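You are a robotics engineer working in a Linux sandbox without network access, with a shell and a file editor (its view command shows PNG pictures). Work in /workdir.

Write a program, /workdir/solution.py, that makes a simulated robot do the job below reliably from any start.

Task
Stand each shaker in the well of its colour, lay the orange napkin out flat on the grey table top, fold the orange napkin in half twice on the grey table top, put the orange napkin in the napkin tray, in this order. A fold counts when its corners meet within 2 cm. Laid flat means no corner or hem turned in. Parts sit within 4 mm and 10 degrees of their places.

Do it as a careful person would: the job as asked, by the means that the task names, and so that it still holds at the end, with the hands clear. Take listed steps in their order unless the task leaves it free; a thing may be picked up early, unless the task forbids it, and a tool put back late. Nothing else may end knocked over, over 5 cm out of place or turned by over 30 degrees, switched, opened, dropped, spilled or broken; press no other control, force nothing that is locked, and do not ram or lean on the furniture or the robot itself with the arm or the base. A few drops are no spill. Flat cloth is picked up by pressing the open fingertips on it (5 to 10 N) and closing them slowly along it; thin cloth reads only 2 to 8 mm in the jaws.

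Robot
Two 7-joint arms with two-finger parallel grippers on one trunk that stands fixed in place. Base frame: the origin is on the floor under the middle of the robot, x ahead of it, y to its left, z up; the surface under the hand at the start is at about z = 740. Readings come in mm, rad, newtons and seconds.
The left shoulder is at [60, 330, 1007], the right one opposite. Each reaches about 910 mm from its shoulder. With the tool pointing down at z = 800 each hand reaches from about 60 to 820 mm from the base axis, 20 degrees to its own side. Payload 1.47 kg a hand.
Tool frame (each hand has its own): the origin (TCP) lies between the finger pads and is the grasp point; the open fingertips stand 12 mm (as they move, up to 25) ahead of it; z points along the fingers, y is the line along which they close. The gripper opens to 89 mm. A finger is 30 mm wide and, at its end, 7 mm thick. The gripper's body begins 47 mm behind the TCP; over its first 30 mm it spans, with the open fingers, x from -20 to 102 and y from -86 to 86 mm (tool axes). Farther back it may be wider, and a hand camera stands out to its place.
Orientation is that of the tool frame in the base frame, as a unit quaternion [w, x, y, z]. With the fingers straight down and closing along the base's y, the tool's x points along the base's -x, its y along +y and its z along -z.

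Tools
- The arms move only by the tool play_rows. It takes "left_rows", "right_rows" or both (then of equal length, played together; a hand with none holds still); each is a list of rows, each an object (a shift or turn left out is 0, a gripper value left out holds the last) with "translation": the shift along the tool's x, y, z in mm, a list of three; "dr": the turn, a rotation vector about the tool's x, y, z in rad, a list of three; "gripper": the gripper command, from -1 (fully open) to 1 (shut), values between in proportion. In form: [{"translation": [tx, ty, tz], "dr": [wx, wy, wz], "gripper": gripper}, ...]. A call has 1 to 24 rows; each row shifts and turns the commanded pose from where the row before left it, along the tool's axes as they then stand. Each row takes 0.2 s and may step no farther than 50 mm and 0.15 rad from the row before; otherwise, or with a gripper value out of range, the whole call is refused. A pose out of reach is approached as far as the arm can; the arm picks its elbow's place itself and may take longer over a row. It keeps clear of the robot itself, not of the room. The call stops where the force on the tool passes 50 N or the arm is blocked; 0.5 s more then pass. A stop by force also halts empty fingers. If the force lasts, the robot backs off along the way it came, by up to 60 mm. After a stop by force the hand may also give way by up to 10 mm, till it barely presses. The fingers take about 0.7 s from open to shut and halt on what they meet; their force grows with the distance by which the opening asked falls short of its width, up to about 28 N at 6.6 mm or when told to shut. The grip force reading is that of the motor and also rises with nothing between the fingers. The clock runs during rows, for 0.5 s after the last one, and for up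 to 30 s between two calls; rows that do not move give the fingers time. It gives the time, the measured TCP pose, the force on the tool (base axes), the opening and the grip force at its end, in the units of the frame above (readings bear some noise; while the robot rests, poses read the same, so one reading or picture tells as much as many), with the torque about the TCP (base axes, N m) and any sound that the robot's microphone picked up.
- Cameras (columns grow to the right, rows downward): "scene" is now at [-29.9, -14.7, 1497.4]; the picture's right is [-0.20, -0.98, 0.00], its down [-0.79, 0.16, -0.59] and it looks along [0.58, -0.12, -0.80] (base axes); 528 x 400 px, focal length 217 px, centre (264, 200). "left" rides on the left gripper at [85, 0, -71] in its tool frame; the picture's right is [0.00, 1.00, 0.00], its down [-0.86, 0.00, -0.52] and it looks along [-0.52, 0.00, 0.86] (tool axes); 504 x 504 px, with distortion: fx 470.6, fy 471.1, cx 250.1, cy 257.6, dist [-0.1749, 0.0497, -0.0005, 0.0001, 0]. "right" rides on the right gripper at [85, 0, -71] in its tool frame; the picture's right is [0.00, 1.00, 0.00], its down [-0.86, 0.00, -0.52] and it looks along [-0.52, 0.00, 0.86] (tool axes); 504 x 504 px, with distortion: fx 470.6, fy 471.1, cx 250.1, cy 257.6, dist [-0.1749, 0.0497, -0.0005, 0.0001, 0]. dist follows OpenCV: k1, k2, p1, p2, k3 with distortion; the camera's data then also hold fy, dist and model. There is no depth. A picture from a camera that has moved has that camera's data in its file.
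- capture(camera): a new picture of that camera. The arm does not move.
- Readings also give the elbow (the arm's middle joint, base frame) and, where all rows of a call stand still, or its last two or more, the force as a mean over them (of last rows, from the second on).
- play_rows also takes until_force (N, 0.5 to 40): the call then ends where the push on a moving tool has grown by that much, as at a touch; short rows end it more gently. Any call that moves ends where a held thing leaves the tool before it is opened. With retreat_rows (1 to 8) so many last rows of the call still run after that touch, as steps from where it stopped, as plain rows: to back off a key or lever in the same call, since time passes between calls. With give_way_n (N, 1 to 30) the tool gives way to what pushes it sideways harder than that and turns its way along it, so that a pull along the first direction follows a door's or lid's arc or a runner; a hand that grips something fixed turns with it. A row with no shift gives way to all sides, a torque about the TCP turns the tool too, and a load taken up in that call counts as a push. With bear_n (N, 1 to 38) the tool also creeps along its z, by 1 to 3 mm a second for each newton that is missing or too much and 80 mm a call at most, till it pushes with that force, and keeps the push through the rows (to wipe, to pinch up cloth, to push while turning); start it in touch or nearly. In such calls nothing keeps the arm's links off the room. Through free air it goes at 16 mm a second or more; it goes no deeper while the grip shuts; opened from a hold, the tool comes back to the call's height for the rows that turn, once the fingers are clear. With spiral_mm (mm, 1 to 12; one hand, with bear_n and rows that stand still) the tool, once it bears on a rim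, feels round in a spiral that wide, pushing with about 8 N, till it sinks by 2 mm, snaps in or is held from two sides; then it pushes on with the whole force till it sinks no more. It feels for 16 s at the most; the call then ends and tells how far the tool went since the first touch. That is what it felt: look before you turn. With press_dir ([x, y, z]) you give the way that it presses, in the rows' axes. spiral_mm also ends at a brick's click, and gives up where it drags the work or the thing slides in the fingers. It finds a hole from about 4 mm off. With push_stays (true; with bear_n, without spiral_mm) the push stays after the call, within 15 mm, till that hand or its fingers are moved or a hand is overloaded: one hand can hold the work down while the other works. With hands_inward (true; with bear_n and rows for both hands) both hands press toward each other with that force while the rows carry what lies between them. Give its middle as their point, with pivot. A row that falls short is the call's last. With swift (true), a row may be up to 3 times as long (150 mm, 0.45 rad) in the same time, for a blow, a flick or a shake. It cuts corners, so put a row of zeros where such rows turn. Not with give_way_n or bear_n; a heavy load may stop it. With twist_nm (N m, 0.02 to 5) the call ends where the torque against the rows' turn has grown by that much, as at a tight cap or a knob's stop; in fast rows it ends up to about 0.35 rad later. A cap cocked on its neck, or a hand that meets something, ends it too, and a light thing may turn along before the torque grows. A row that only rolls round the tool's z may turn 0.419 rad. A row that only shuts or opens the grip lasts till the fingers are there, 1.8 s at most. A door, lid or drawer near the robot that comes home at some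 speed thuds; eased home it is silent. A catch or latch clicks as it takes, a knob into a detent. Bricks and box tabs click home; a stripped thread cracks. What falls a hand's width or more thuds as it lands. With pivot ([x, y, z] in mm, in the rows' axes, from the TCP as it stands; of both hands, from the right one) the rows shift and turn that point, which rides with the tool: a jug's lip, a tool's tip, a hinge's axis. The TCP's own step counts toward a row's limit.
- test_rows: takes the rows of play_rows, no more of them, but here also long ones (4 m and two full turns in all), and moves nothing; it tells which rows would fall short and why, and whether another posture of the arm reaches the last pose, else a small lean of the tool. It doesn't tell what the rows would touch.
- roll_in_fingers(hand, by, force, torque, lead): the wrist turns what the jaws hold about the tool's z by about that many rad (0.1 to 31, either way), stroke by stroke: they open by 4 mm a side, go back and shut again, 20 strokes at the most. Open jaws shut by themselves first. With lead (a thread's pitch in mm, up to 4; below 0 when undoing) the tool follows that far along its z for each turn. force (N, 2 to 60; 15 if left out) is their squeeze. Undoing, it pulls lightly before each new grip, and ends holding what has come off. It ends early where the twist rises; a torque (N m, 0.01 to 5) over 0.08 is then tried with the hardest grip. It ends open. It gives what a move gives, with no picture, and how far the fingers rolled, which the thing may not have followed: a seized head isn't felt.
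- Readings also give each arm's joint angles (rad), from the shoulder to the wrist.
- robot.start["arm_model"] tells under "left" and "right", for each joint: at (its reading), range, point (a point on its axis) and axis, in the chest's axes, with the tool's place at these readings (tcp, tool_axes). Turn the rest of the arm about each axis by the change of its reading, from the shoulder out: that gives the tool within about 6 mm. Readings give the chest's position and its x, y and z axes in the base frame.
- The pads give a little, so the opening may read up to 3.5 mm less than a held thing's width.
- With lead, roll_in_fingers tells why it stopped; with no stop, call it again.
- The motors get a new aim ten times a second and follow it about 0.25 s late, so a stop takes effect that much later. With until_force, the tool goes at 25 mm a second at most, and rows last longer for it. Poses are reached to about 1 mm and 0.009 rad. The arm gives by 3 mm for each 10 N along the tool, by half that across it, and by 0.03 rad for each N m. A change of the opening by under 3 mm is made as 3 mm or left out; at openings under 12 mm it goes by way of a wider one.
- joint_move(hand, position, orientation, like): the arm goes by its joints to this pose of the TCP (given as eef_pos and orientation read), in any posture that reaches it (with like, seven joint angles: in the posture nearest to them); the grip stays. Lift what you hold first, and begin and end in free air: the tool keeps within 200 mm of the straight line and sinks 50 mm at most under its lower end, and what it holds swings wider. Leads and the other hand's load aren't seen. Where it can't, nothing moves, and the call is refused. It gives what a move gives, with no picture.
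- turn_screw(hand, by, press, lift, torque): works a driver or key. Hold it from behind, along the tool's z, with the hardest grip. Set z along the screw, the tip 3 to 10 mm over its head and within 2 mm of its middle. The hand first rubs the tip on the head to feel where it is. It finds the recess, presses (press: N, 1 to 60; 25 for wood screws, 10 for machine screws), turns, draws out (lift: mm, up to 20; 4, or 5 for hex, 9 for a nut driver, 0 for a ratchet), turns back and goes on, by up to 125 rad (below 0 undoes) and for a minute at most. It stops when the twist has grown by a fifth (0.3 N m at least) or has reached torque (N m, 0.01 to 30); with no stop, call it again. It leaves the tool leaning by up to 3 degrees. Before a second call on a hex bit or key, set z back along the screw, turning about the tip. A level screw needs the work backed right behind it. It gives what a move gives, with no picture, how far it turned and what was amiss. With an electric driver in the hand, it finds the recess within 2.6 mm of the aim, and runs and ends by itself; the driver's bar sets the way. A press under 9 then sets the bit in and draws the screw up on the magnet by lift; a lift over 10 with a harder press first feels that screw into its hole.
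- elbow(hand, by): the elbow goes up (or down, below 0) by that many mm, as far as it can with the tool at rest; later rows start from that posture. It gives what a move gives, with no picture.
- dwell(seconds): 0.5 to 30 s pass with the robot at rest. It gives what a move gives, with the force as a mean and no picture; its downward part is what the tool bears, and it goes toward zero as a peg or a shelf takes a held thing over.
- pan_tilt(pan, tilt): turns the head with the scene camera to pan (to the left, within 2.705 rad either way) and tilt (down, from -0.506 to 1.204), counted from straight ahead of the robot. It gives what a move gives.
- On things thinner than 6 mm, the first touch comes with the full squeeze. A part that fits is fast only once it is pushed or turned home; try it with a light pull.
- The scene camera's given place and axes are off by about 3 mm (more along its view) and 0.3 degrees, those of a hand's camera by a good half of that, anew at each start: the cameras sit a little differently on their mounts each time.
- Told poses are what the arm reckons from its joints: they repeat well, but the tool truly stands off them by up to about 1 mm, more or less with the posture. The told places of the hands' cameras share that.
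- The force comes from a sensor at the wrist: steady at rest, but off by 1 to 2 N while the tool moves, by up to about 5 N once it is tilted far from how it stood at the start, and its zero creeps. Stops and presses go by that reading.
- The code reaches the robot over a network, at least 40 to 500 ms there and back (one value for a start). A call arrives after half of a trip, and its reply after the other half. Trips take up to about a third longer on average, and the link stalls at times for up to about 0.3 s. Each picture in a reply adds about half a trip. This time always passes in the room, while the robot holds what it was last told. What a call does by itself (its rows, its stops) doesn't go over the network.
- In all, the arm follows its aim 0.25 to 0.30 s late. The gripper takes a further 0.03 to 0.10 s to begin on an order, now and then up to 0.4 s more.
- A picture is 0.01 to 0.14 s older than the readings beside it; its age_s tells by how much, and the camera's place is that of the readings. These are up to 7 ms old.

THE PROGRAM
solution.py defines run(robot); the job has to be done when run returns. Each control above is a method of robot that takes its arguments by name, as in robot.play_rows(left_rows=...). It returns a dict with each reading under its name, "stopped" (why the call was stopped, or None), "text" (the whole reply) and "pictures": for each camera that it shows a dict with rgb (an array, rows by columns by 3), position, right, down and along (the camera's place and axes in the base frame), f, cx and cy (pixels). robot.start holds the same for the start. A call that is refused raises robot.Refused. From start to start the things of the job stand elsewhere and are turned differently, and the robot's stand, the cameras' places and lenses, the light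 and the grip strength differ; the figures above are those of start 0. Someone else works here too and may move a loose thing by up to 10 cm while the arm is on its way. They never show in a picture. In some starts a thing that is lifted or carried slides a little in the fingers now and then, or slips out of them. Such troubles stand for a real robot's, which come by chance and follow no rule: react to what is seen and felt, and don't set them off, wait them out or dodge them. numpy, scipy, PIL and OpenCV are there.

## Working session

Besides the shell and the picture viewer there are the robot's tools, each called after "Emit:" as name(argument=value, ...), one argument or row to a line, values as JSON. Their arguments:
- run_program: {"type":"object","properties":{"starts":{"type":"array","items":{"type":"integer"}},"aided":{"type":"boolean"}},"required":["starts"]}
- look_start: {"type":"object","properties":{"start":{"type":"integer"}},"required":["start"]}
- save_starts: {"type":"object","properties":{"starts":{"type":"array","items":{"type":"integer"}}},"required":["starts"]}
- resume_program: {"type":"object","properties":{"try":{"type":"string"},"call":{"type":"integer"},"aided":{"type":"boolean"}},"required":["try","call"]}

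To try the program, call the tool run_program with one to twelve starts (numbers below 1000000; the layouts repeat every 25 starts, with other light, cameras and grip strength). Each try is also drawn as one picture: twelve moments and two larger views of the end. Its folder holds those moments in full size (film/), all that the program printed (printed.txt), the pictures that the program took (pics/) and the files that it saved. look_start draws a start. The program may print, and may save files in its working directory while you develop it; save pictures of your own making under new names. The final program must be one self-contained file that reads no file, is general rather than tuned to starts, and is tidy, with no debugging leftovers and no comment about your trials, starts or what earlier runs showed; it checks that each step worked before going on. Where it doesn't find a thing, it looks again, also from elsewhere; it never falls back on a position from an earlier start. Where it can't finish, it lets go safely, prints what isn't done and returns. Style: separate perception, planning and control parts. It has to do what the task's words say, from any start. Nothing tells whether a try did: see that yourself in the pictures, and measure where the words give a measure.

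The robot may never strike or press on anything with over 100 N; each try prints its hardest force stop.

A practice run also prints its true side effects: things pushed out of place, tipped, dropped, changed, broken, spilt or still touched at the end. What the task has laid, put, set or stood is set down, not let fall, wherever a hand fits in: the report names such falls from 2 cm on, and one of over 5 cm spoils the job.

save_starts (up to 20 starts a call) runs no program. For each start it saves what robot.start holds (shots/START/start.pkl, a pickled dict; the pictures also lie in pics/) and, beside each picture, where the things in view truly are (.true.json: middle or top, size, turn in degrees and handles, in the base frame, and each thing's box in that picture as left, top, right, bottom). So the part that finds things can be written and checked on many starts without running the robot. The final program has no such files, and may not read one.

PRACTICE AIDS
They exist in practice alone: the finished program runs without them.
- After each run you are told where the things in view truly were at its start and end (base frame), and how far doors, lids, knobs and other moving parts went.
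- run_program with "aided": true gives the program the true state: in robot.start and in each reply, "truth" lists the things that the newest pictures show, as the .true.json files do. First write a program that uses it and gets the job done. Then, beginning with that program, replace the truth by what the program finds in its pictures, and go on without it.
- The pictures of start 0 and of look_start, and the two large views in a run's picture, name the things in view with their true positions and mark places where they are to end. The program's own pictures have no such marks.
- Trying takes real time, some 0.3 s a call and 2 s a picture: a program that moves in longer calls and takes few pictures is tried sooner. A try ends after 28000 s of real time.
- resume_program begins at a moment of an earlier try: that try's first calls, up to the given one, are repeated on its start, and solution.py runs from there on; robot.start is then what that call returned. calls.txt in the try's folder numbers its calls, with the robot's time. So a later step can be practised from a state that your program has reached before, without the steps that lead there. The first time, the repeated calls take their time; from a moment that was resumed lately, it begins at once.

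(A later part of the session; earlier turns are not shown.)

```bash
cd /workdir && cat src/h_cloth.py
```

```text
# ---- napkin ------------------------------------------------------------------------------------------

ROUNDS = 45


def look_down(arms, xy, height=500.0, yaw=0.0):
    """A picture from above this place, by the hand on its side."""
    hand = "left" if xy[1] > 0 else "right"
    place = at_height(xy - 0.1 * height * heading(yaw), TABLE_Z + height)
    arms.travel({hand: camera_pose(place, yaw), other_hand(hand): REST[other_hand(hand)]}, FULL_GAP)
    return arms.look(hand)


def locate_tray(arms, world):
    if tray := find_tray([look_down(arms, world.tray.centre)], world.table):
        world.tray = tray
    else:
        survey(arms, world)


def view_napkin(arms, world, yaw=0.0):
    """A top view of the whole napkin; where it isn't in view, it is looked for again."""
    for height in (500.0, 530.0, 560.0, 560.0):
        z = TABLE_Z + world.floor(world.napkin) + 1.5 + 2.5 * world.folds
        try:
            napkin = Napkin(look_down(arms, world.napkin, height, yaw), Grid.around(world.napkin, 290, 1.0), z)
        except Trouble:
            survey(arms, world)
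            continue
        world.napkin = napkin.outline.min(0) / 2 + napkin.outline.max(0) / 2
        if not napkin.cut_off:
            return napkin
    raise Trouble("the napkin is not wholly in view")


def measure_napkin(arms, world):
    """A top view of the napkin, and its quad free of the camera's error."""
    yaws = (-0.9, 0.9)
    centre, views = world.napkin, []
    for yaw in yaws:
        world.napkin = centre
        views.append(view_napkin(arms, world, yaw=yaw))
    if norm(views[0].centre - views[1].centre) > 9.0:
        raise Trouble("the napkin has been moved")
    return views[1], without_camera_error([view.quad for view in views], yaws)


def take_corner(arms, world, napkin, hand, corner, yaw, drawing=False):
    """Pinch one layer at a corner, after a close look at it. Returns how far in from the tip it is held."""
    kind = "top layer" if world.folds or napkin.spread > 0.8 else "all layers"
    for _ in range(3):
        arms.hover({hand: edge_pinch(corner.tip, corner.outward, yaw, TIP_PINCHES[kind], 1)})
        close = Napkin(arms.look(hand), Grid.around(corner.tip, 90, 0.7), napkin.z)
        seen = [c for c in close.corners if norm(c.tip - corner.tip) < 45 and c.outward @ corner.outward > 0.7]
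        corner = max(seen, key=lambda c: c.sharpness - norm(c.tip - corner.tip) / 100, default=corner)
        if np.linalg.norm(close.outline - corner.tip, axis=1).min() > 12.0:
            raise Trouble("the napkin's corner is not where it lay")
        pinch = edge_pinch(corner.tip, corner.outward, closing_yaw(corner.outward, yaw), TIP_PINCHES[kind], 1, drawing)
        if pinch_cost(world, hand, pinch.start, pinch.yaw) == math.inf:
            raise Trouble("the napkin's corner cannot be taken where it now lies")
        arms.touch_down({hand: pinch}, world.floor(pinch.start))
        arms.rub({hand: pinch}, 8.0)
        if arms.holds_cloth(hand, 1.3):
            arms.lift(8.0, hand)
            return TIP_PINCHES[kind][1]
        arms.rub({hand: pinch.reverse()}, 4.0)
        kind = "deeper"
    raise Trouble(f"the {hand} hand gets no hold on the napkin's corner")


def hem_poses(middle, yaw, span, height, yaws):
    """Both hands' poses at the ends of a held hem that lies square to this yaw."""
    return {hand: reaching_pose(hand, middle + SIDES[hand] * span / 2 * left_of(heading(yaw)), height, tool_frame(yaws[hand]))
            for hand in HANDS}


def pull_taut(arms, middle, yaw, span, yaws):
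    """Part the hands by steps till the hem between them is taut. Returns the span at which it is just straight."""
    def tension():
        arms.move({hand: [Step(*pose), Step(rows=3)] for hand, pose in hem_poses(middle, yaw, span, 330.0, yaws).items()})
        return (arms.force("right") - arms.force("left"))[:2] @ left_of(heading(yaw)) / 2

    slack = tension()
    while span < 1.24 * NAPKIN_SIDE and all(map(arms.holds_cloth, HANDS)):
        span += 10.0
        pull = tension() - slack
        if pull > 1.2:
            return span - 2.0 - 1.5 * pull
    return span


def hang_and_lay(arms, world, napkin, plan):
    """Take two corners, let the napkin hang from them and draw it down onto the work area."""
    area = world.work_area
    first, second = plan.corners
    world.hangs, world.tried = world.hangs + 1, [corner.tip for corner in plan.corners.values()]
    arms.make_way(second, plan.corners[first].tip)
    depths = {first: take_corner(arms, world, napkin, first, plan.corners[first], plan.yaws[first])}
    arms.carry_cloth([{first: aside_pose(arms.fingertips(first)[:2], arms.pose(first)[1], corner_point(plan.corners[second]))}], 25.0)
    depths[second] = take_corner(arms, world, napkin, second, plan.corners[second], plan.yaws[second], drawing=True)
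    tips = {hand: arms.fingertips(hand)[:2] for hand in HANDS}
    away, aside = unit(tips[first] - tips[second]), arms.pose(first)[1]

    span = np.clip(norm(tips[first] - tips[second]), 180.0, 200.0)
    apart = np.clip(span - norm(tips[first] - tips[second]), 0.0, 40.0)
    start, start_yaw = (tips[first] + tips[second]) / 2, azimuth(tips["left"] - tips["right"]) - math.pi / 2
    hang = area.point(-plan.lead * 40.0)
    way = [{first: fingertip_pose(tips[first] + 0.75 * apart * away, 40.0, aside),
            second: fingertip_pose(tips[second] - 0.25 * apart * away, 40.0, arms.pose(second)[1])}]
    for share, height in ((0.33, 170.0), (0.66, 280.0), (1.0, 330.0)):
        yaws = {hand: plan.yaws[hand] + share * (plan.laid_yaws[hand] - plan.yaws[hand]) for hand in HANDS}
        way.append(hem_poses(start + share * (hang - start), start_yaw + share * wrap(area.yaw - start_yaw), span, height, yaws))
    arms.carry_cloth(way, 30.0)
    span = pull_taut(arms, hang, area.yaw, span, plan.laid_yaws)

    is_diagonal = span > NAPKIN_SIDE
    length = NAPKIN_SIDE / math.sqrt(2) if is_diagonal else 0.5 * span + 115.0
    way = [hem_poses(area.point(plan.lead * (length - 122.0 - before)), area.yaw, span, max(height, 4.0), plan.laid_yaws)
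           for before, height in laying_way(length, 65.0)]
    arms.carry_cloth(way[:1], 25.0)
    arms.carry_cloth(way[1:], 20.0)
    for hand in HANDS:
        arms.feel_down(hand, TABLE_Z + 15.0, 3.0)
    gap = max(depths.values()) + 8.0
    arms.rub({hand: Stroke(np.zeros(2), (gap / 2 + 2.0) * laid_outward(area, hand, plan.lead), plan.laid_yaws[hand], (0.0, gap))
              for hand in HANDS}, 6.0)
    arms.lift(30.0, *HANDS)
    world.laid_down(area.centre, [] if is_diagonal else [arms.fingertips(hand)[:2] for hand in HANDS])


def inspect_corners(arms, napkin):
    """How far each corner of the open napkin is turned in and how high it stands, as seen from both sides."""
    across = -unit(napkin.quad.sides[0])
    arms.travel({hand: (at_height(napkin.centre + SIDES[hand] * 165.0 * across, TABLE_Z + 350.0), tool_frame(azimuth(SIDES[hand] * across)))
                 for hand in HANDS}, FULL_GAP)
    views = [Napkin(arms.look(hand), napkin.grid, napkin.z) for hand in HANDS]
    if any(view.cut_off or np.abs(view.quad.corners - napkin.quad.corners).max() > 14.0 for view in views):
        raise Trouble("the napkin has been moved")
    return corner_flaws(views, napkin.quad)


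def bend_back(arms, hand, corner, outward, yaw):
    """Take a tip that curls up and turn it inward like a page: held upright, it is thereby bent the other way."""
    def at(depth, height, **options):
        return Step(*fingertip_pose(corner - depth * outward, height, tool_frame(yaw)), **options)

    arms.move({hand: [at(20, 30, gap=48.0), at(20, 4, rows=3), Step(gap=10.0, rows=2), Step(gap=0.0), Step()]})
    if arms.holds_cloth(hand):
        way = [at(*point) for point in BEND_WAY] + [Step(rows=4)] + [at(*point) for point in BEND_WAY[3:0:-1]]
        arms.move({hand: way + [at(40, 44)]}, pace=14.0)
    arms.move({hand: [Step(gap=16.0), at(0, 45), at(-5, 70)]}, pace=14.0)


def touch_up(arms, world, napkin, job):
    """Work on a corner of the open napkin, after a close look at it; one that cannot be reached is left."""
    k, quad, outward = job.corner, napkin.quad, napkin.quad.diagonal(job.corner)
    cost, hand, yaw = corner_pinch(world, quad, k)
    if cost < math.inf:
        arms.make_way(other_hand(hand), quad.corners[k])
        arms.hover({hand: smoothing_stroke(quad.corners[k], outward, yaw, 0.0)})
        corner = hem_crossing(arms.look(hand), quad, k, napkin.z)
        if job.kind == "bend":
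            bend_back(arms, hand, corner, outward, yaw)
        else:
            stroke = (smoothing_stroke if job.kind == "stroke" else unrolling_stroke)(corner, outward, yaw, job.gap)
            arms.touch_down({hand: stroke})
            arms.rub({hand: stroke}, 8.0)
            arms.lift(25.0, hand)
    world.touch_ups.append(job)


def slide_napkin(arms, world, napkin, hand, stroke):
    """Press the shut fingers on the napkin's leading edge and draw it along."""
    arms.make_way(other_hand(hand), min(stroke.start, stroke.end, key=lambda xy: SIDES[hand] * xy[1]))
    arms.hover({hand: stroke})
    close = Napkin(arms.look(hand), Grid.around(stroke.start, 90, 1.0), napkin.z)
    if not close.grid.read(close.mask, stroke.start, order=0):
        raise Trouble("the napkin has been moved")
    arms.touch_down({hand: stroke}, 15.0)
    arms.rub({hand: stroke}, 6.0)
    arms.lift(25.0, hand)
    world.napkin = world.napkin + stroke.end - stroke.start


def trail_out(arms, world, hand):
    """Lay the napkin that hangs from one hand across the work area, so that it trails behind the hand."""
    area = world.work_area
    ahead = unit(area.point(-0.6, SIDES[hand]) - area.centre)
    frame = tool_frame(closing_yaw(ahead, arms.yaw(hand)))
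    way = [reaching_pose(hand, area.centre + (160.0 - before) * ahead, max(height, 5.0), frame)
           for before, height in laying_way(330.0, 20.0)]
    arms.move({hand: [Step(*reaching_pose(hand, arms.fingertips(hand)[:2], 330.0, arms.pose(hand)[1]))]}, pace=30.0)
    arms.move({hand: [Step(*pose) for pose in way]}, pace=24.0)
    world.laid_down(area.centre)


def draw_out(arms, world, napkin):
    """Lift the napkin by one tip and trail it across the work area, which bares other corners."""
    plan = plan_draw(world, napkin)
    if plan is None:
        raise Trouble("the napkin lies where no hand can take it")
    hand, tip, yaw = plan
    arms.make_way(other_hand(hand), min(tip.tip, world.work_area.point(0.0, -SIDES[hand] * 150.0), key=lambda xy: SIDES[hand] * xy[1]))
    take_corner(arms, world, napkin, hand, tip, yaw)
    trail_out(arms, world, hand)
    let_go(arms, world)


def let_go(arms, world):
    """Lay down whatever the hands still hold, and open them."""
    empty = [hand for hand in HANDS if not arms.holds_cloth(hand)]
    holding = [hand for hand in HANDS if hand not in empty]
    if empty:
        arms.set_gap(48.0, *empty)
        arms.lift(40.0, *empty)
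    if len(holding) == 1 and arms.fingertips(holding[0])[2] > TABLE_Z + 35.0:
        arms.make_way(empty[0], world.work_area.point(0.0, SIDES[empty[0]] * 150.0))
        trail_out(arms, world, holding[0])
    if holding:
        arms.move({hand: [Step(arms.position(hand) - max(arms.fingertips(hand)[2] - TABLE_Z - 10.0, 0.0) * UP)] for hand in holding}, pace=20.0)
        arms.set_gap(48.0, *holding)
        arms.lift(40.0, *holding)


def open_up(arms, world, napkin):
    """Hang the napkin from two corners; while none are surely in view, it is slid about, which draws its pleats out."""
    plan, goal = plan_spread(world, napkin), world.work_area.centre
    if not world.folds and world.slides < 2 and (plan is None or plan.doubt > SURE_PAIR and napkin.spread < 0.6):
        world.slides += 1
        if norm(goal - napkin.centre) < 60.0:
            goal = goal + 60.0 * unit(min(napkin.corners, key=lambda corner: corner.doubt, default=napkin.blunt_corner(0)).outward)
        if slide := plan_slide(world, napkin, goal):
            return slide_napkin(arms, world, napkin, *slide)
    return hang_and_lay(arms, world, napkin, plan) if plan else draw_out(arms, world, napkin)


def flatten(arms, world, napkin):
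    """Take one step toward a flat napkin in the work area. Returns whether it lay so already."""
    goal = world.work_area.centre
    jobs = plan_touch_ups(world, napkin, *inspect_corners(arms, napkin)) if is_spread(napkin) else None
    cramped = any(corner_pinch(world, napkin.quad, job.corner)[0] == math.inf for job in jobs or [])
    if jobs is not None and norm(goal - napkin.centre) > (8.0 if cramped else 40.0) and (slide := plan_slide(world, napkin, goal)):
        slide_napkin(arms, world, napkin, *slide)
    elif jobs:
        for job in jobs:
            touch_up(arms, world, napkin, job)
    elif jobs is None or wavy_corners(napkin, 8.0 + min(world.hangs, 3)).any():
        open_up(arms, world, napkin)
    else:
        return True
    return False


def come_down(arms, world, napkin, strokes):
    """Set the fingertips on the napkin where their strokes start, after a look that shows it unmoved."""
    for hand in set(HANDS) - set(strokes):
        arms.make_way(hand, napkin.centre)
    arms.hover(strokes)
    hand = next(iter(strokes))
    if not napkin.is_unmoved(arms.look(hand)):
        raise Trouble("the napkin has been moved")
    arms.touch_down(strokes, world.floor(strokes[hand].start))


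def make_fold(arms, world, napkin, fold):
    """Make the first fold."""
    middle = np.mean([pinch.start for pinch in fold.pinches.values()], axis=0)
    come_down(arms, world, napkin, fold.pinches)
    arms.rub(fold.pinches, 8.0)
    if not all(map(arms.holds_cloth, HANDS)):
        arms.rub({hand: pinch.reverse() for hand, pinch in fold.pinches.items()}, 4.0)
        raise Trouble("the fingers get no hold on the line of the fold")

    ahead = heading(azimuth(fold.lead) + fold.turn)

    def poses(point, height, turn, lean=0.0):
        spin = turn_matrix(turn * UP)[:2, :2]
        return {hand: reaching_pose(hand, point + spin @ (pinch.start - middle), height, leaned(tool_frame(pinch.yaw + turn), ahead, lean))
                for hand, pinch in fold.pinches.items()}

    way = [poses(fold.end - before * ahead, max(height, 8.0), fold.turn, fold.lean * np.interp(height, (0, 25, 55), (1, 0.67, 0)))
           for before, height in laying_way(FOLD_HANG, 50.0)]
    arms.carry_cloth([poses(middle, FOLD_HANG + 15.0, 0.0), way[0]], 20.0)
    arms.carry_cloth(way[1:], 16.0)
    leaving = [poses(fold.end + beyond * ahead, height, fold.turn, fold.lean) for beyond, height in ((28.0, 22.0), (36.0, 60.0))]
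    arms.move({hand: [Step(gap=18.0), Step(rows=2), *(Step(*waypoint[hand]) for waypoint in leaving)] for hand in HANDS}, pace=10.0)
    world.napkin, world.creases, world.hangs, world.tried = fold.end - 50.0 * ahead, [ahead], 0, []


def sweep_up(arms, world, napkin, hand, pinch, thickness):
    """Take all layers at an edge of the folded napkin; in the jaws they must read this thick."""
    come_down(arms, world, napkin, {hand: pinch})
    arms.rub({hand: pinch}, 9.0)
    world.misses = 0 if arms.holds_cloth(hand, thickness) else world.misses + 1
    if world.misses:
        arms.rub({hand: pinch.reverse()}, 4.0)
        raise Trouble("the fingers do not hold all layers of the napkin")


def flip_over(arms, world, napkin, flip):
    """Make the second fold; before the end is laid down, a look shows where the other end now lies."""
    hand = flip.hand
    sweep_up(arms, world, napkin, hand, flip.pinch, 3.5)
    arms.carry_cloth([{hand: flip.pose(*point)} for point in FLIP_RISE], 14.0)
    arms.move({hand: [Step()]})
    shift = flip.correction(corner_shift(arms.look(hand), flip.strip, [2, 3], napkin.z))
    arms.carry_cloth([{hand: (position + shift, frame)} for position, frame in (flip.pose(*point) for point in FLIP_FALL)], 14.0)
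    arms.move({hand: [Step(position + shift, frame, gap, rows=2) for position, frame, gap in flip.leaving()]}, pace=10.0)
    world.napkin, world.hem_pressed = flip.strip.centre + NAPKIN_SIDE / 4 * flip.ahead, False
    world.creases.append(-flip.ahead)


def press_hem(arms, world, napkin):
    """The second fold's pinch leaves the top hem standing up: stroke it out, crease it the other way and smooth it."""
    if plan := plan_hem_press(world, napkin.quad):
        hand, outward = plan
        come_down(arms, world, napkin, {hand: outward})
        for stroke in (outward, outward.reverse(), outward):
            arms.rub({hand: stroke}, 6.0)
        arms.lift(40.0, hand)
    world.hem_pressed = True


def put_in_tray(arms, world, napkin, plan):
    """Slide the folded napkin over the tray's rim by its closed corner; lifted clear, it would fall open."""
    hand, pinch, way = plan
    sweep_up(arms, world, napkin, hand, pinch, 1.3)
    arms.carry_cloth([{hand: pose} for pose in way], 16.0)
    arms.move({hand: [Step(gap=24.0), Step(rows=2)]})
    arms.lift(60.0, hand)
    world.napkin = world.tray.centre


def fold_further(arms, world):
    """Make the fold that is due."""
    napkin, quad = measure_napkin(arms, world)
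    plan, make = ((plan_first_fold, make_fold), (plan_second_fold, flip_over))[world.folds]
    if fold := plan(world, quad):
        make(arms, world, napkin, fold)
    else:
        open_up(arms, world, napkin)


def napkin_round(arms, world):
    """Look, and do what is due next for the napkin. Returns whether it lies folded in the tray."""
    if world.folds == 2 and world.hem_pressed:
        locate_tray(arms, world)
    napkin = view_napkin(arms, world)
    if is_spread(napkin):
        world.creases = []
    if not world.folds:
        if flatten(arms, world, napkin):
            fold_further(arms, world)
    elif not is_folded(napkin, world.folds, 18.0 if world.floor(napkin.centre) else 11.0):
        (open_up if world.folds == 1 else draw_out)(arms, world, napkin)
    elif world.folds == 1:
        fold_further(arms, world)
    elif not world.hem_pressed:
        press_hem(arms, world, napkin)
    elif overhang(world, napkin) > 0.0 and (plan := plan_tray_move(world, napkin)):
        put_in_tray(arms, world, napkin, plan)
    elif overhang(world, napkin) > 12.0:
        draw_out(arms, world, napkin)
    else:
        return True
    return False


def make_room(arms, world):
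    """Choose the work area. A stand that is in the napkin's way is slid off; it is put back when the napkin is done."""
    for _ in range(3):
        world.work_area = plan_work_area(world)
        shift = plan_stand_retreat(world)
        if shift is None:
            return
        try:
            slide_stand(arms, world, shift, 0.0)
        except Trouble as trouble:
            print(f"Trying again: {trouble}")
            free_hands(arms)
        survey(arms, world)


def do_napkin(arms, world):
    make_room(arms, world)
    for _ in range(ROUNDS):
        try:
            if napkin_round(arms, world):
                return
        except Trouble as trouble:
            print(f"Trying again: {trouble}")
            let_go(arms, world)
    raise Trouble("the napkin does not get folded and into the tray")
```

```bash
cd /workdir && cat src/i_run.py; cat exp/dbg.py exp/r1.py exp/q.py exp/e82.py; cat build.sh lg3.sh last.sh ed.py sidev.sh
```

```text
# ---- the whole job -----------------------------------------------------------------------------------

def run(robot):
    arms, world = Arms(robot), World()
    steps = [(stand_shakers, "standing each shaker in its well"),
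             (do_napkin, "laying the napkin flat, folding it twice and putting it in the tray"),
             (stand_shakers, "checking that the shakers are still in their wells")]
    try:
        for hand in HANDS:
            arms.swing(hand, *REST[hand])
        while steps:
            steps[0][0](arms, world)
            steps.pop(0)
        arms.rest()
    except (Trouble, robot.Refused) as trouble:
        print(f"Giving up: {trouble}. Not done: " + "; ".join(what for _, what in steps))
        for hand in HANDS:
            arms.set_gap(FULL_GAP if arms.position(hand)[2] > TRAVEL_Z else RELEASE_GAP, hand)
        arms.lift(60.0, *HANDS)


import functools, inspect, traceback
_ARMS = [None]
def print(*a):
    with open('log.txt', 'a') as f:
        f.write(('%6.1f ' % _ARMS[0].readings['t'] if _ARMS[0] else '') + ' '.join(str(x) for x in a) + '\n')
def dsave(name, im):
    im = np.asarray(im)
    if im.dtype != np.uint8:
        im = (np.clip(im, 0, 1) * 255).astype(np.uint8)
    if im.ndim == 3:
        im = im[..., ::-1]
    cv2.imwrite(name, im[::-1, ::-1])
np.set_printoptions(suppress=True, precision=1, linewidth=250, legacy='1.25')
def tr(arms, label=''):
    for t in arms.readings.get('truth') or []:
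        if t['name'] == 'orange napkin':
            c = np.array(t['own_corners'])
            D = lambda i, j: int(round(norm(c[i] - c[j])))
            print('   TRUTH', label, c.astype(int).tolist(), t.get('lies_open'), t.get('top_z'), 'sides', [D(k, (k + 1) % 4) for k in range(4)], 'diag', D(0, 2), D(1, 3))
            return c
def st(arms, label):
    print(label, arms.readings.get('stopped'), *[(h[0], arms.position(h), arms.gap(h), arms.force(h)) for h in HANDS])
def draw(n, name, s=1.0):
    im=(np.clip(n.colours,0,1)*255).astype(np.uint8)[::-1,::-1,::-1].copy()
    def px(p):
        c=(np.array(p[:2])-n.grid.low)/n.grid.step
        return int(round((n.grid.shape[1]-1-c[1])*s)),int(round((n.grid.shape[0]-1-c[0])*s))
    for p in n.outline[::4]: cv2.circle(im,px(p),0,(255,255,0),-1)
    for p in n.quad.corners: cv2.circle(im,px(p),2,(255,0,0),-1)
    for c in n.corners:
        cv2.line(im,px(c.tip+4*c.outward),px(c.tip+15*c.outward),(0,255,0) if c.sharpness>.4 else (0,0,255),1)
        cv2.putText(im,'%d'%(math.exp(-c.doubt)*100),px(c.tip+22*c.outward+[0,8]),0,0.4,(0,0,0),1)
    r0, c0 = np.array(px(n.outline.max(0) + 45))[::-1].clip(0); r1, c1 = np.array(px(n.outline.min(0) - 45))[::-1]
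    im = im[r0:r1, c0:c1].copy()
    cv2.putText(im, name[:-4], (2, 12), 0, 0.45, (255, 0, 0), 1)
    cv2.imwrite(name, im)
_init0 = Arms.__init__
def _init(self, robot):
    _init0(self, robot); _ARMS[0] = self; self.calls = 0
Arms.__init__ = _init
_take0 = Arms._take
def _take(self, reply):
    self.calls += 1
    s = reply.get('stopped')
    r = _take0(self, reply)
    if s and 'changed by as much' not in s: print('   STOPPED', s[:200])
    if 'short' in reply.get('text', ''): print('   SHORT', [l[:260] for l in reply['text'].split('\n') if 'short' in l])
    return r
Arms._take = _take
_n0 = Napkin.__init__
def _n(self, *a, **k):
    _n0(self, *a, **k)
    who = inspect.stack()[1].function
    name = 'n%04d%s.png' % (_ARMS[0].readings['t'], '' if who == 'view_napkin' else 'c' if who != '<listcomp>' else 'lr'[int(self.eye[1] < self.centre[1])] + 'c')
    draw(self, name)
    print('  ', name, 'area %.3f' % self.spread, 'cut' if self.cut_off else '', 'len', self.quad.lengths, 'gaps', self.corner_gaps(), 'dents', self.dents(), 'rum %d' % self.rumpling(), 'mid', self.quad.centre,
          [(c.tip.round().astype(int).tolist(), round(c.doubt, 2)) for c in self.corners if c.doubt < .8])
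    if inspect.stack()[1].function == 'view_napkin': tr(_ARMS[0])
Napkin.__init__ = _n
def _trace(name, result=False):
    f = globals().get(name)
    if f is None: return
    @functools.wraps(f)
    def g(*a, **k):
        if not result: print('>', name, 'call', _ARMS[0].calls, [x for x in a if isinstance(x, (str, int, float, TouchUp))])
        r = f(*a, **k)
        if result: print('=', name, str(r).replace('\n', '')[:420])
        return r
    globals()[name] = g
for _f in 'stand_shakers bring_home slide_stand stand_up put_aside hang_and_lay take_corner touch_up bend_back slide_napkin draw_out let_go make_fold flip_over press_hem put_in_tray'.split(): _trace(_f)
for _f in 'survey find_tray plan_work_area plan_stand_retreat plan_spread pull_taut without_camera_error corner_shift corner_flaws plan_touch_ups hem_crossing'.split(): _trace(_f, True)
_rub0 = Arms.rub
def _rub(self, strokes, force):
    _rub0(self, strokes, force)
    print('   rub', *[(h[0], s.gaps, self.position(h), self.gap(h), self.force(h)) for h, s in strokes.items()])
Arms.rub = _rub
_cc0 = Arms.carry_cloth
def _cc(self, waypoints, pace):
    try: _cc0(self, waypoints, pace)
    finally: print('   carry', *[(h[0], self.position(h) - p[0], self.gap(h)) for h, p in waypoints[-1].items()])
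Arms.carry_cloth = _cc
import os
RUN = int(os.path.basename(os.getcwd())[:3]) if os.path.basename(os.getcwd())[:3].isdigit() else 0
def snap(arms, hand, label):
    arms.look(hand); print(label, 'gap', arms.gap(hand)); tr(arms, label)
_cc1 = Arms.carry_cloth
def _cc2(self, waypoints, pace):
    _cc1(self, waypoints, pace)
    if SPY and inspect.stack()[1].function in ('put_in_tray',):
        self.look(list(waypoints[0])[0]); tr(self, 'carried')
Arms.carry_cloth = _cc2
SPY = True
_run0 = run
def run(robot):
    try:
        if robot.start['t'] < 1:
            return _run0(robot)
        arms, world = Arms(robot), World()
        survey(arms, world)
        do_napkin(arms, world)
        arms.rest()
    except Exception as t:
        print('TROUBLE', traceback.format_exc()[-700:])
import os
SPY = False
RUN = int(os.path.basename(os.getcwd())[:3]) if os.path.basename(os.getcwd())[:3].isdigit() else 0
def quick(robot, tray=(590., -370.)):
    arms, world = Arms(robot), World()
    world.table = Table(heading(0.0), 222.0); world.tray = Slab(np.array(tray), 0.0, TRAY_SIZE, TRAY_RIM)
    world.stand = Slab(np.array([673., -102]), -1.59, STAND_SIZE, STAND_TOP)
    world.bare = np.minimum(world.table.margin(SURVEY_GRID.xy), world.tray.distance(SURVEY_GRID.xy))
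    world.napkin = np.array([400., -108])
    world.work_area = Slab(np.array([410., -108]), 0.0, (273, 273), TABLE_Z)
    arms.tints = {h: np.ones(3, np.float32) for h in HANDS}
    return arms, world
def snap(arms, hand, label):
    arms.look(hand); print(label, 'gap', arms.gap(hand)); tr(arms, label)
def ttr(arms):
    print('   TRAY', [(t['centre'], t['yaw']) for t in arms.readings.get('truth') or [] if t['name'] == 'napkin tray' and 'centre' in t])
def run(robot):
    global CORNER_DEPTHS, TRAY_WAY
    arms, world = quick(robot)
    world.tray = Slab(np.array((678., -423)), -0.03, TRAY_SIZE, TRAY_RIM)
    world.stand = Slab(np.array([735., -155.]), -1.57, STAND_SIZE, STAND_TOP)
    world.work_area = Slab(np.array((442., -132)), 0.0, (273, 273), TABLE_Z)
    world.bare = np.minimum(world.table.margin(SURVEY_GRID.xy), world.tray.distance(SURVEY_GRID.xy))
    world.napkin, world.creases = world.work_area.point(0, 70), [np.array([1., 0]), np.array([0., -1])]
    depth, TRAY_WAY = VARIANTS[RUN]
    CORNER_DEPTHS = (depth,)
    try:
        napkin = view_napkin(arms, world)
        hand, pinch, way = plan_tray_move(world, napkin)
        sweep_up(arms, world, napkin, hand, pinch, 1.3)
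        left = [norm(p[0][:2] - way[-1][0][:2]) for p in way]
        i0 = 0
        for k, stop in enumerate((205, 145, 85, 1)):
            i1 = next(i for i, l in enumerate(left) if l < stop) + 1
            arms.carry_cloth([{hand: pose} for pose in way[i0:i1]], 16.0); i0 = i1
            if k == 0: arms.travel({'left': camera_pose((540, -30, 950), -1.35, 1.45)}, FULL_GAP)
            snap(arms, 'left', 'at %s' % arms.fingertips(hand))
        ttr(arms)
    except Exception as t:
        print('TROUBLE', traceback.format_exc()[-700:])
LOW = TRAY_WAY
HIGH = ((0, 12), (10, 18), (40, 45), (90, 75), (215, 72), (270, 16))
VARIANTS = {68: (36., LOW), 69: (36., HIGH), 70: (27., HIGH)}
#!/bin/bash
cd /workdir; cat src/[a-y]_*.py "$@" > solution.py; python3 -m py_compile solution.py; date
#!/bin/bash
# compact log: top views, actions, troubles
sed -n "/${2:-plan_work_area}/,\$p" /workdir/runs/$1/log.txt | sed 's/array//g; s/, */,/g; s/  */ /g; s/(\[ */[/g; s/\])/]/g' | grep -v -E '= plan_(spread|first|second|touch)|without_camera|c\.png|> take_corner|find_tray|= survey| carry |hem_cross| rub |> bend_back|> let_go|pull_taut' | sed -E 's/ mid \[.*//; s/TouchUp\(kind=//; s/(gap=[0-9]+)\.[0-9]*/\1/; s/ call [0-9]+ \[\]$/&/; s/ sides \[.*//' | cut -c1-${3:-150}
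#!/bin/bash
# last.sh nruns npics nlines: logs and last pictures of the last runs
cd /workdir; date; ds=$(ls -d runs/* | tail -${1:-1})
for d in $ds; do echo $d; sed 's/array//g; s/, */,/g; s/  */ /g; s/(\[ */[/g; s/\])/]/g' $d/log.txt | grep -v -E "= plan_|without_cam| rub " | sed -E 's/ mid \[.*//' | cut -c1-200 | tail -${3:-20}; done
python3 - ${2:-4} $ds <<'PY'
import sys,glob,cv2,numpy as np,os
n=int(sys.argv[1]); rows=[]; W=min(n,6) if n%6==0 or n<6 else 4; S=300 if W<=4 else 250
for d in sys.argv[2:]:
    fs=[f for f in sorted(glob.glob(d+'/pics/*.png'))][-n:]
    ims=[]
    for f in fs:
        im=cv2.imread(f); im=im[70:430,72:432].copy() if im.shape[0]>450 else cv2.resize(im[130:310,174:354],(360,360),interpolation=cv2.INTER_CUBIC)
        cv2.putText(im,d[5:8]+' '+os.path.basename(f)[:-4],(3,15),0,.5,(255,0,0),1); ims.append(cv2.resize(im,(S,S),interpolation=cv2.INTER_AREA))
    while len(ims)%W: ims.append(np.zeros_like(ims[0]))
    rows+=[np.hstack(ims[i:i+W]) for i in range(0,len(ims),W)]
cv2.imwrite('m0.png',np.vstack(rows))
PY
def sub(p, a, b, n=1):
    s=open(p).read(); assert s.count(a)>=1, (p,a); open(p,'w').write(s.replace(a,b) if n==0 else s.replace(a,b,n))
def between(p, a, b, new):
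    s=open(p).read(); i=s.index(a); j=s.index(b,i) if b else len(s); open(p,'w').write(s[:i]+new+s[j:])
H,B,C,D,E,F,G,K=['/workdir/src/'+n for n in 'a_head.py b_percep.py c_napkin.py d_plan.py e_clothplan.py f_control.py g_shakers.py h_cloth.py'.split()]
date; ds=$(ls -d runs/* | tail -$1); for d in $ds; do grep -E 'TRUTH at|TRAY|TROUB|Error|rub' $d/log.txt | sed 's/array//g; s/, */,/g; s/  */ /g; s/ sides.*//' | cut -c1-150; done
python3 - $ds <<'PY'
import sys,glob,cv2
from mont import mont
fs=[]
for d in sys.argv[1:]: fs+=[cv2.imread(f)[40:400,70:470] for f in sorted(glob.glob(d+'/pics/*.png'))[-4:]]
mont(fs,'m0.png',4,0.85)
PY
```

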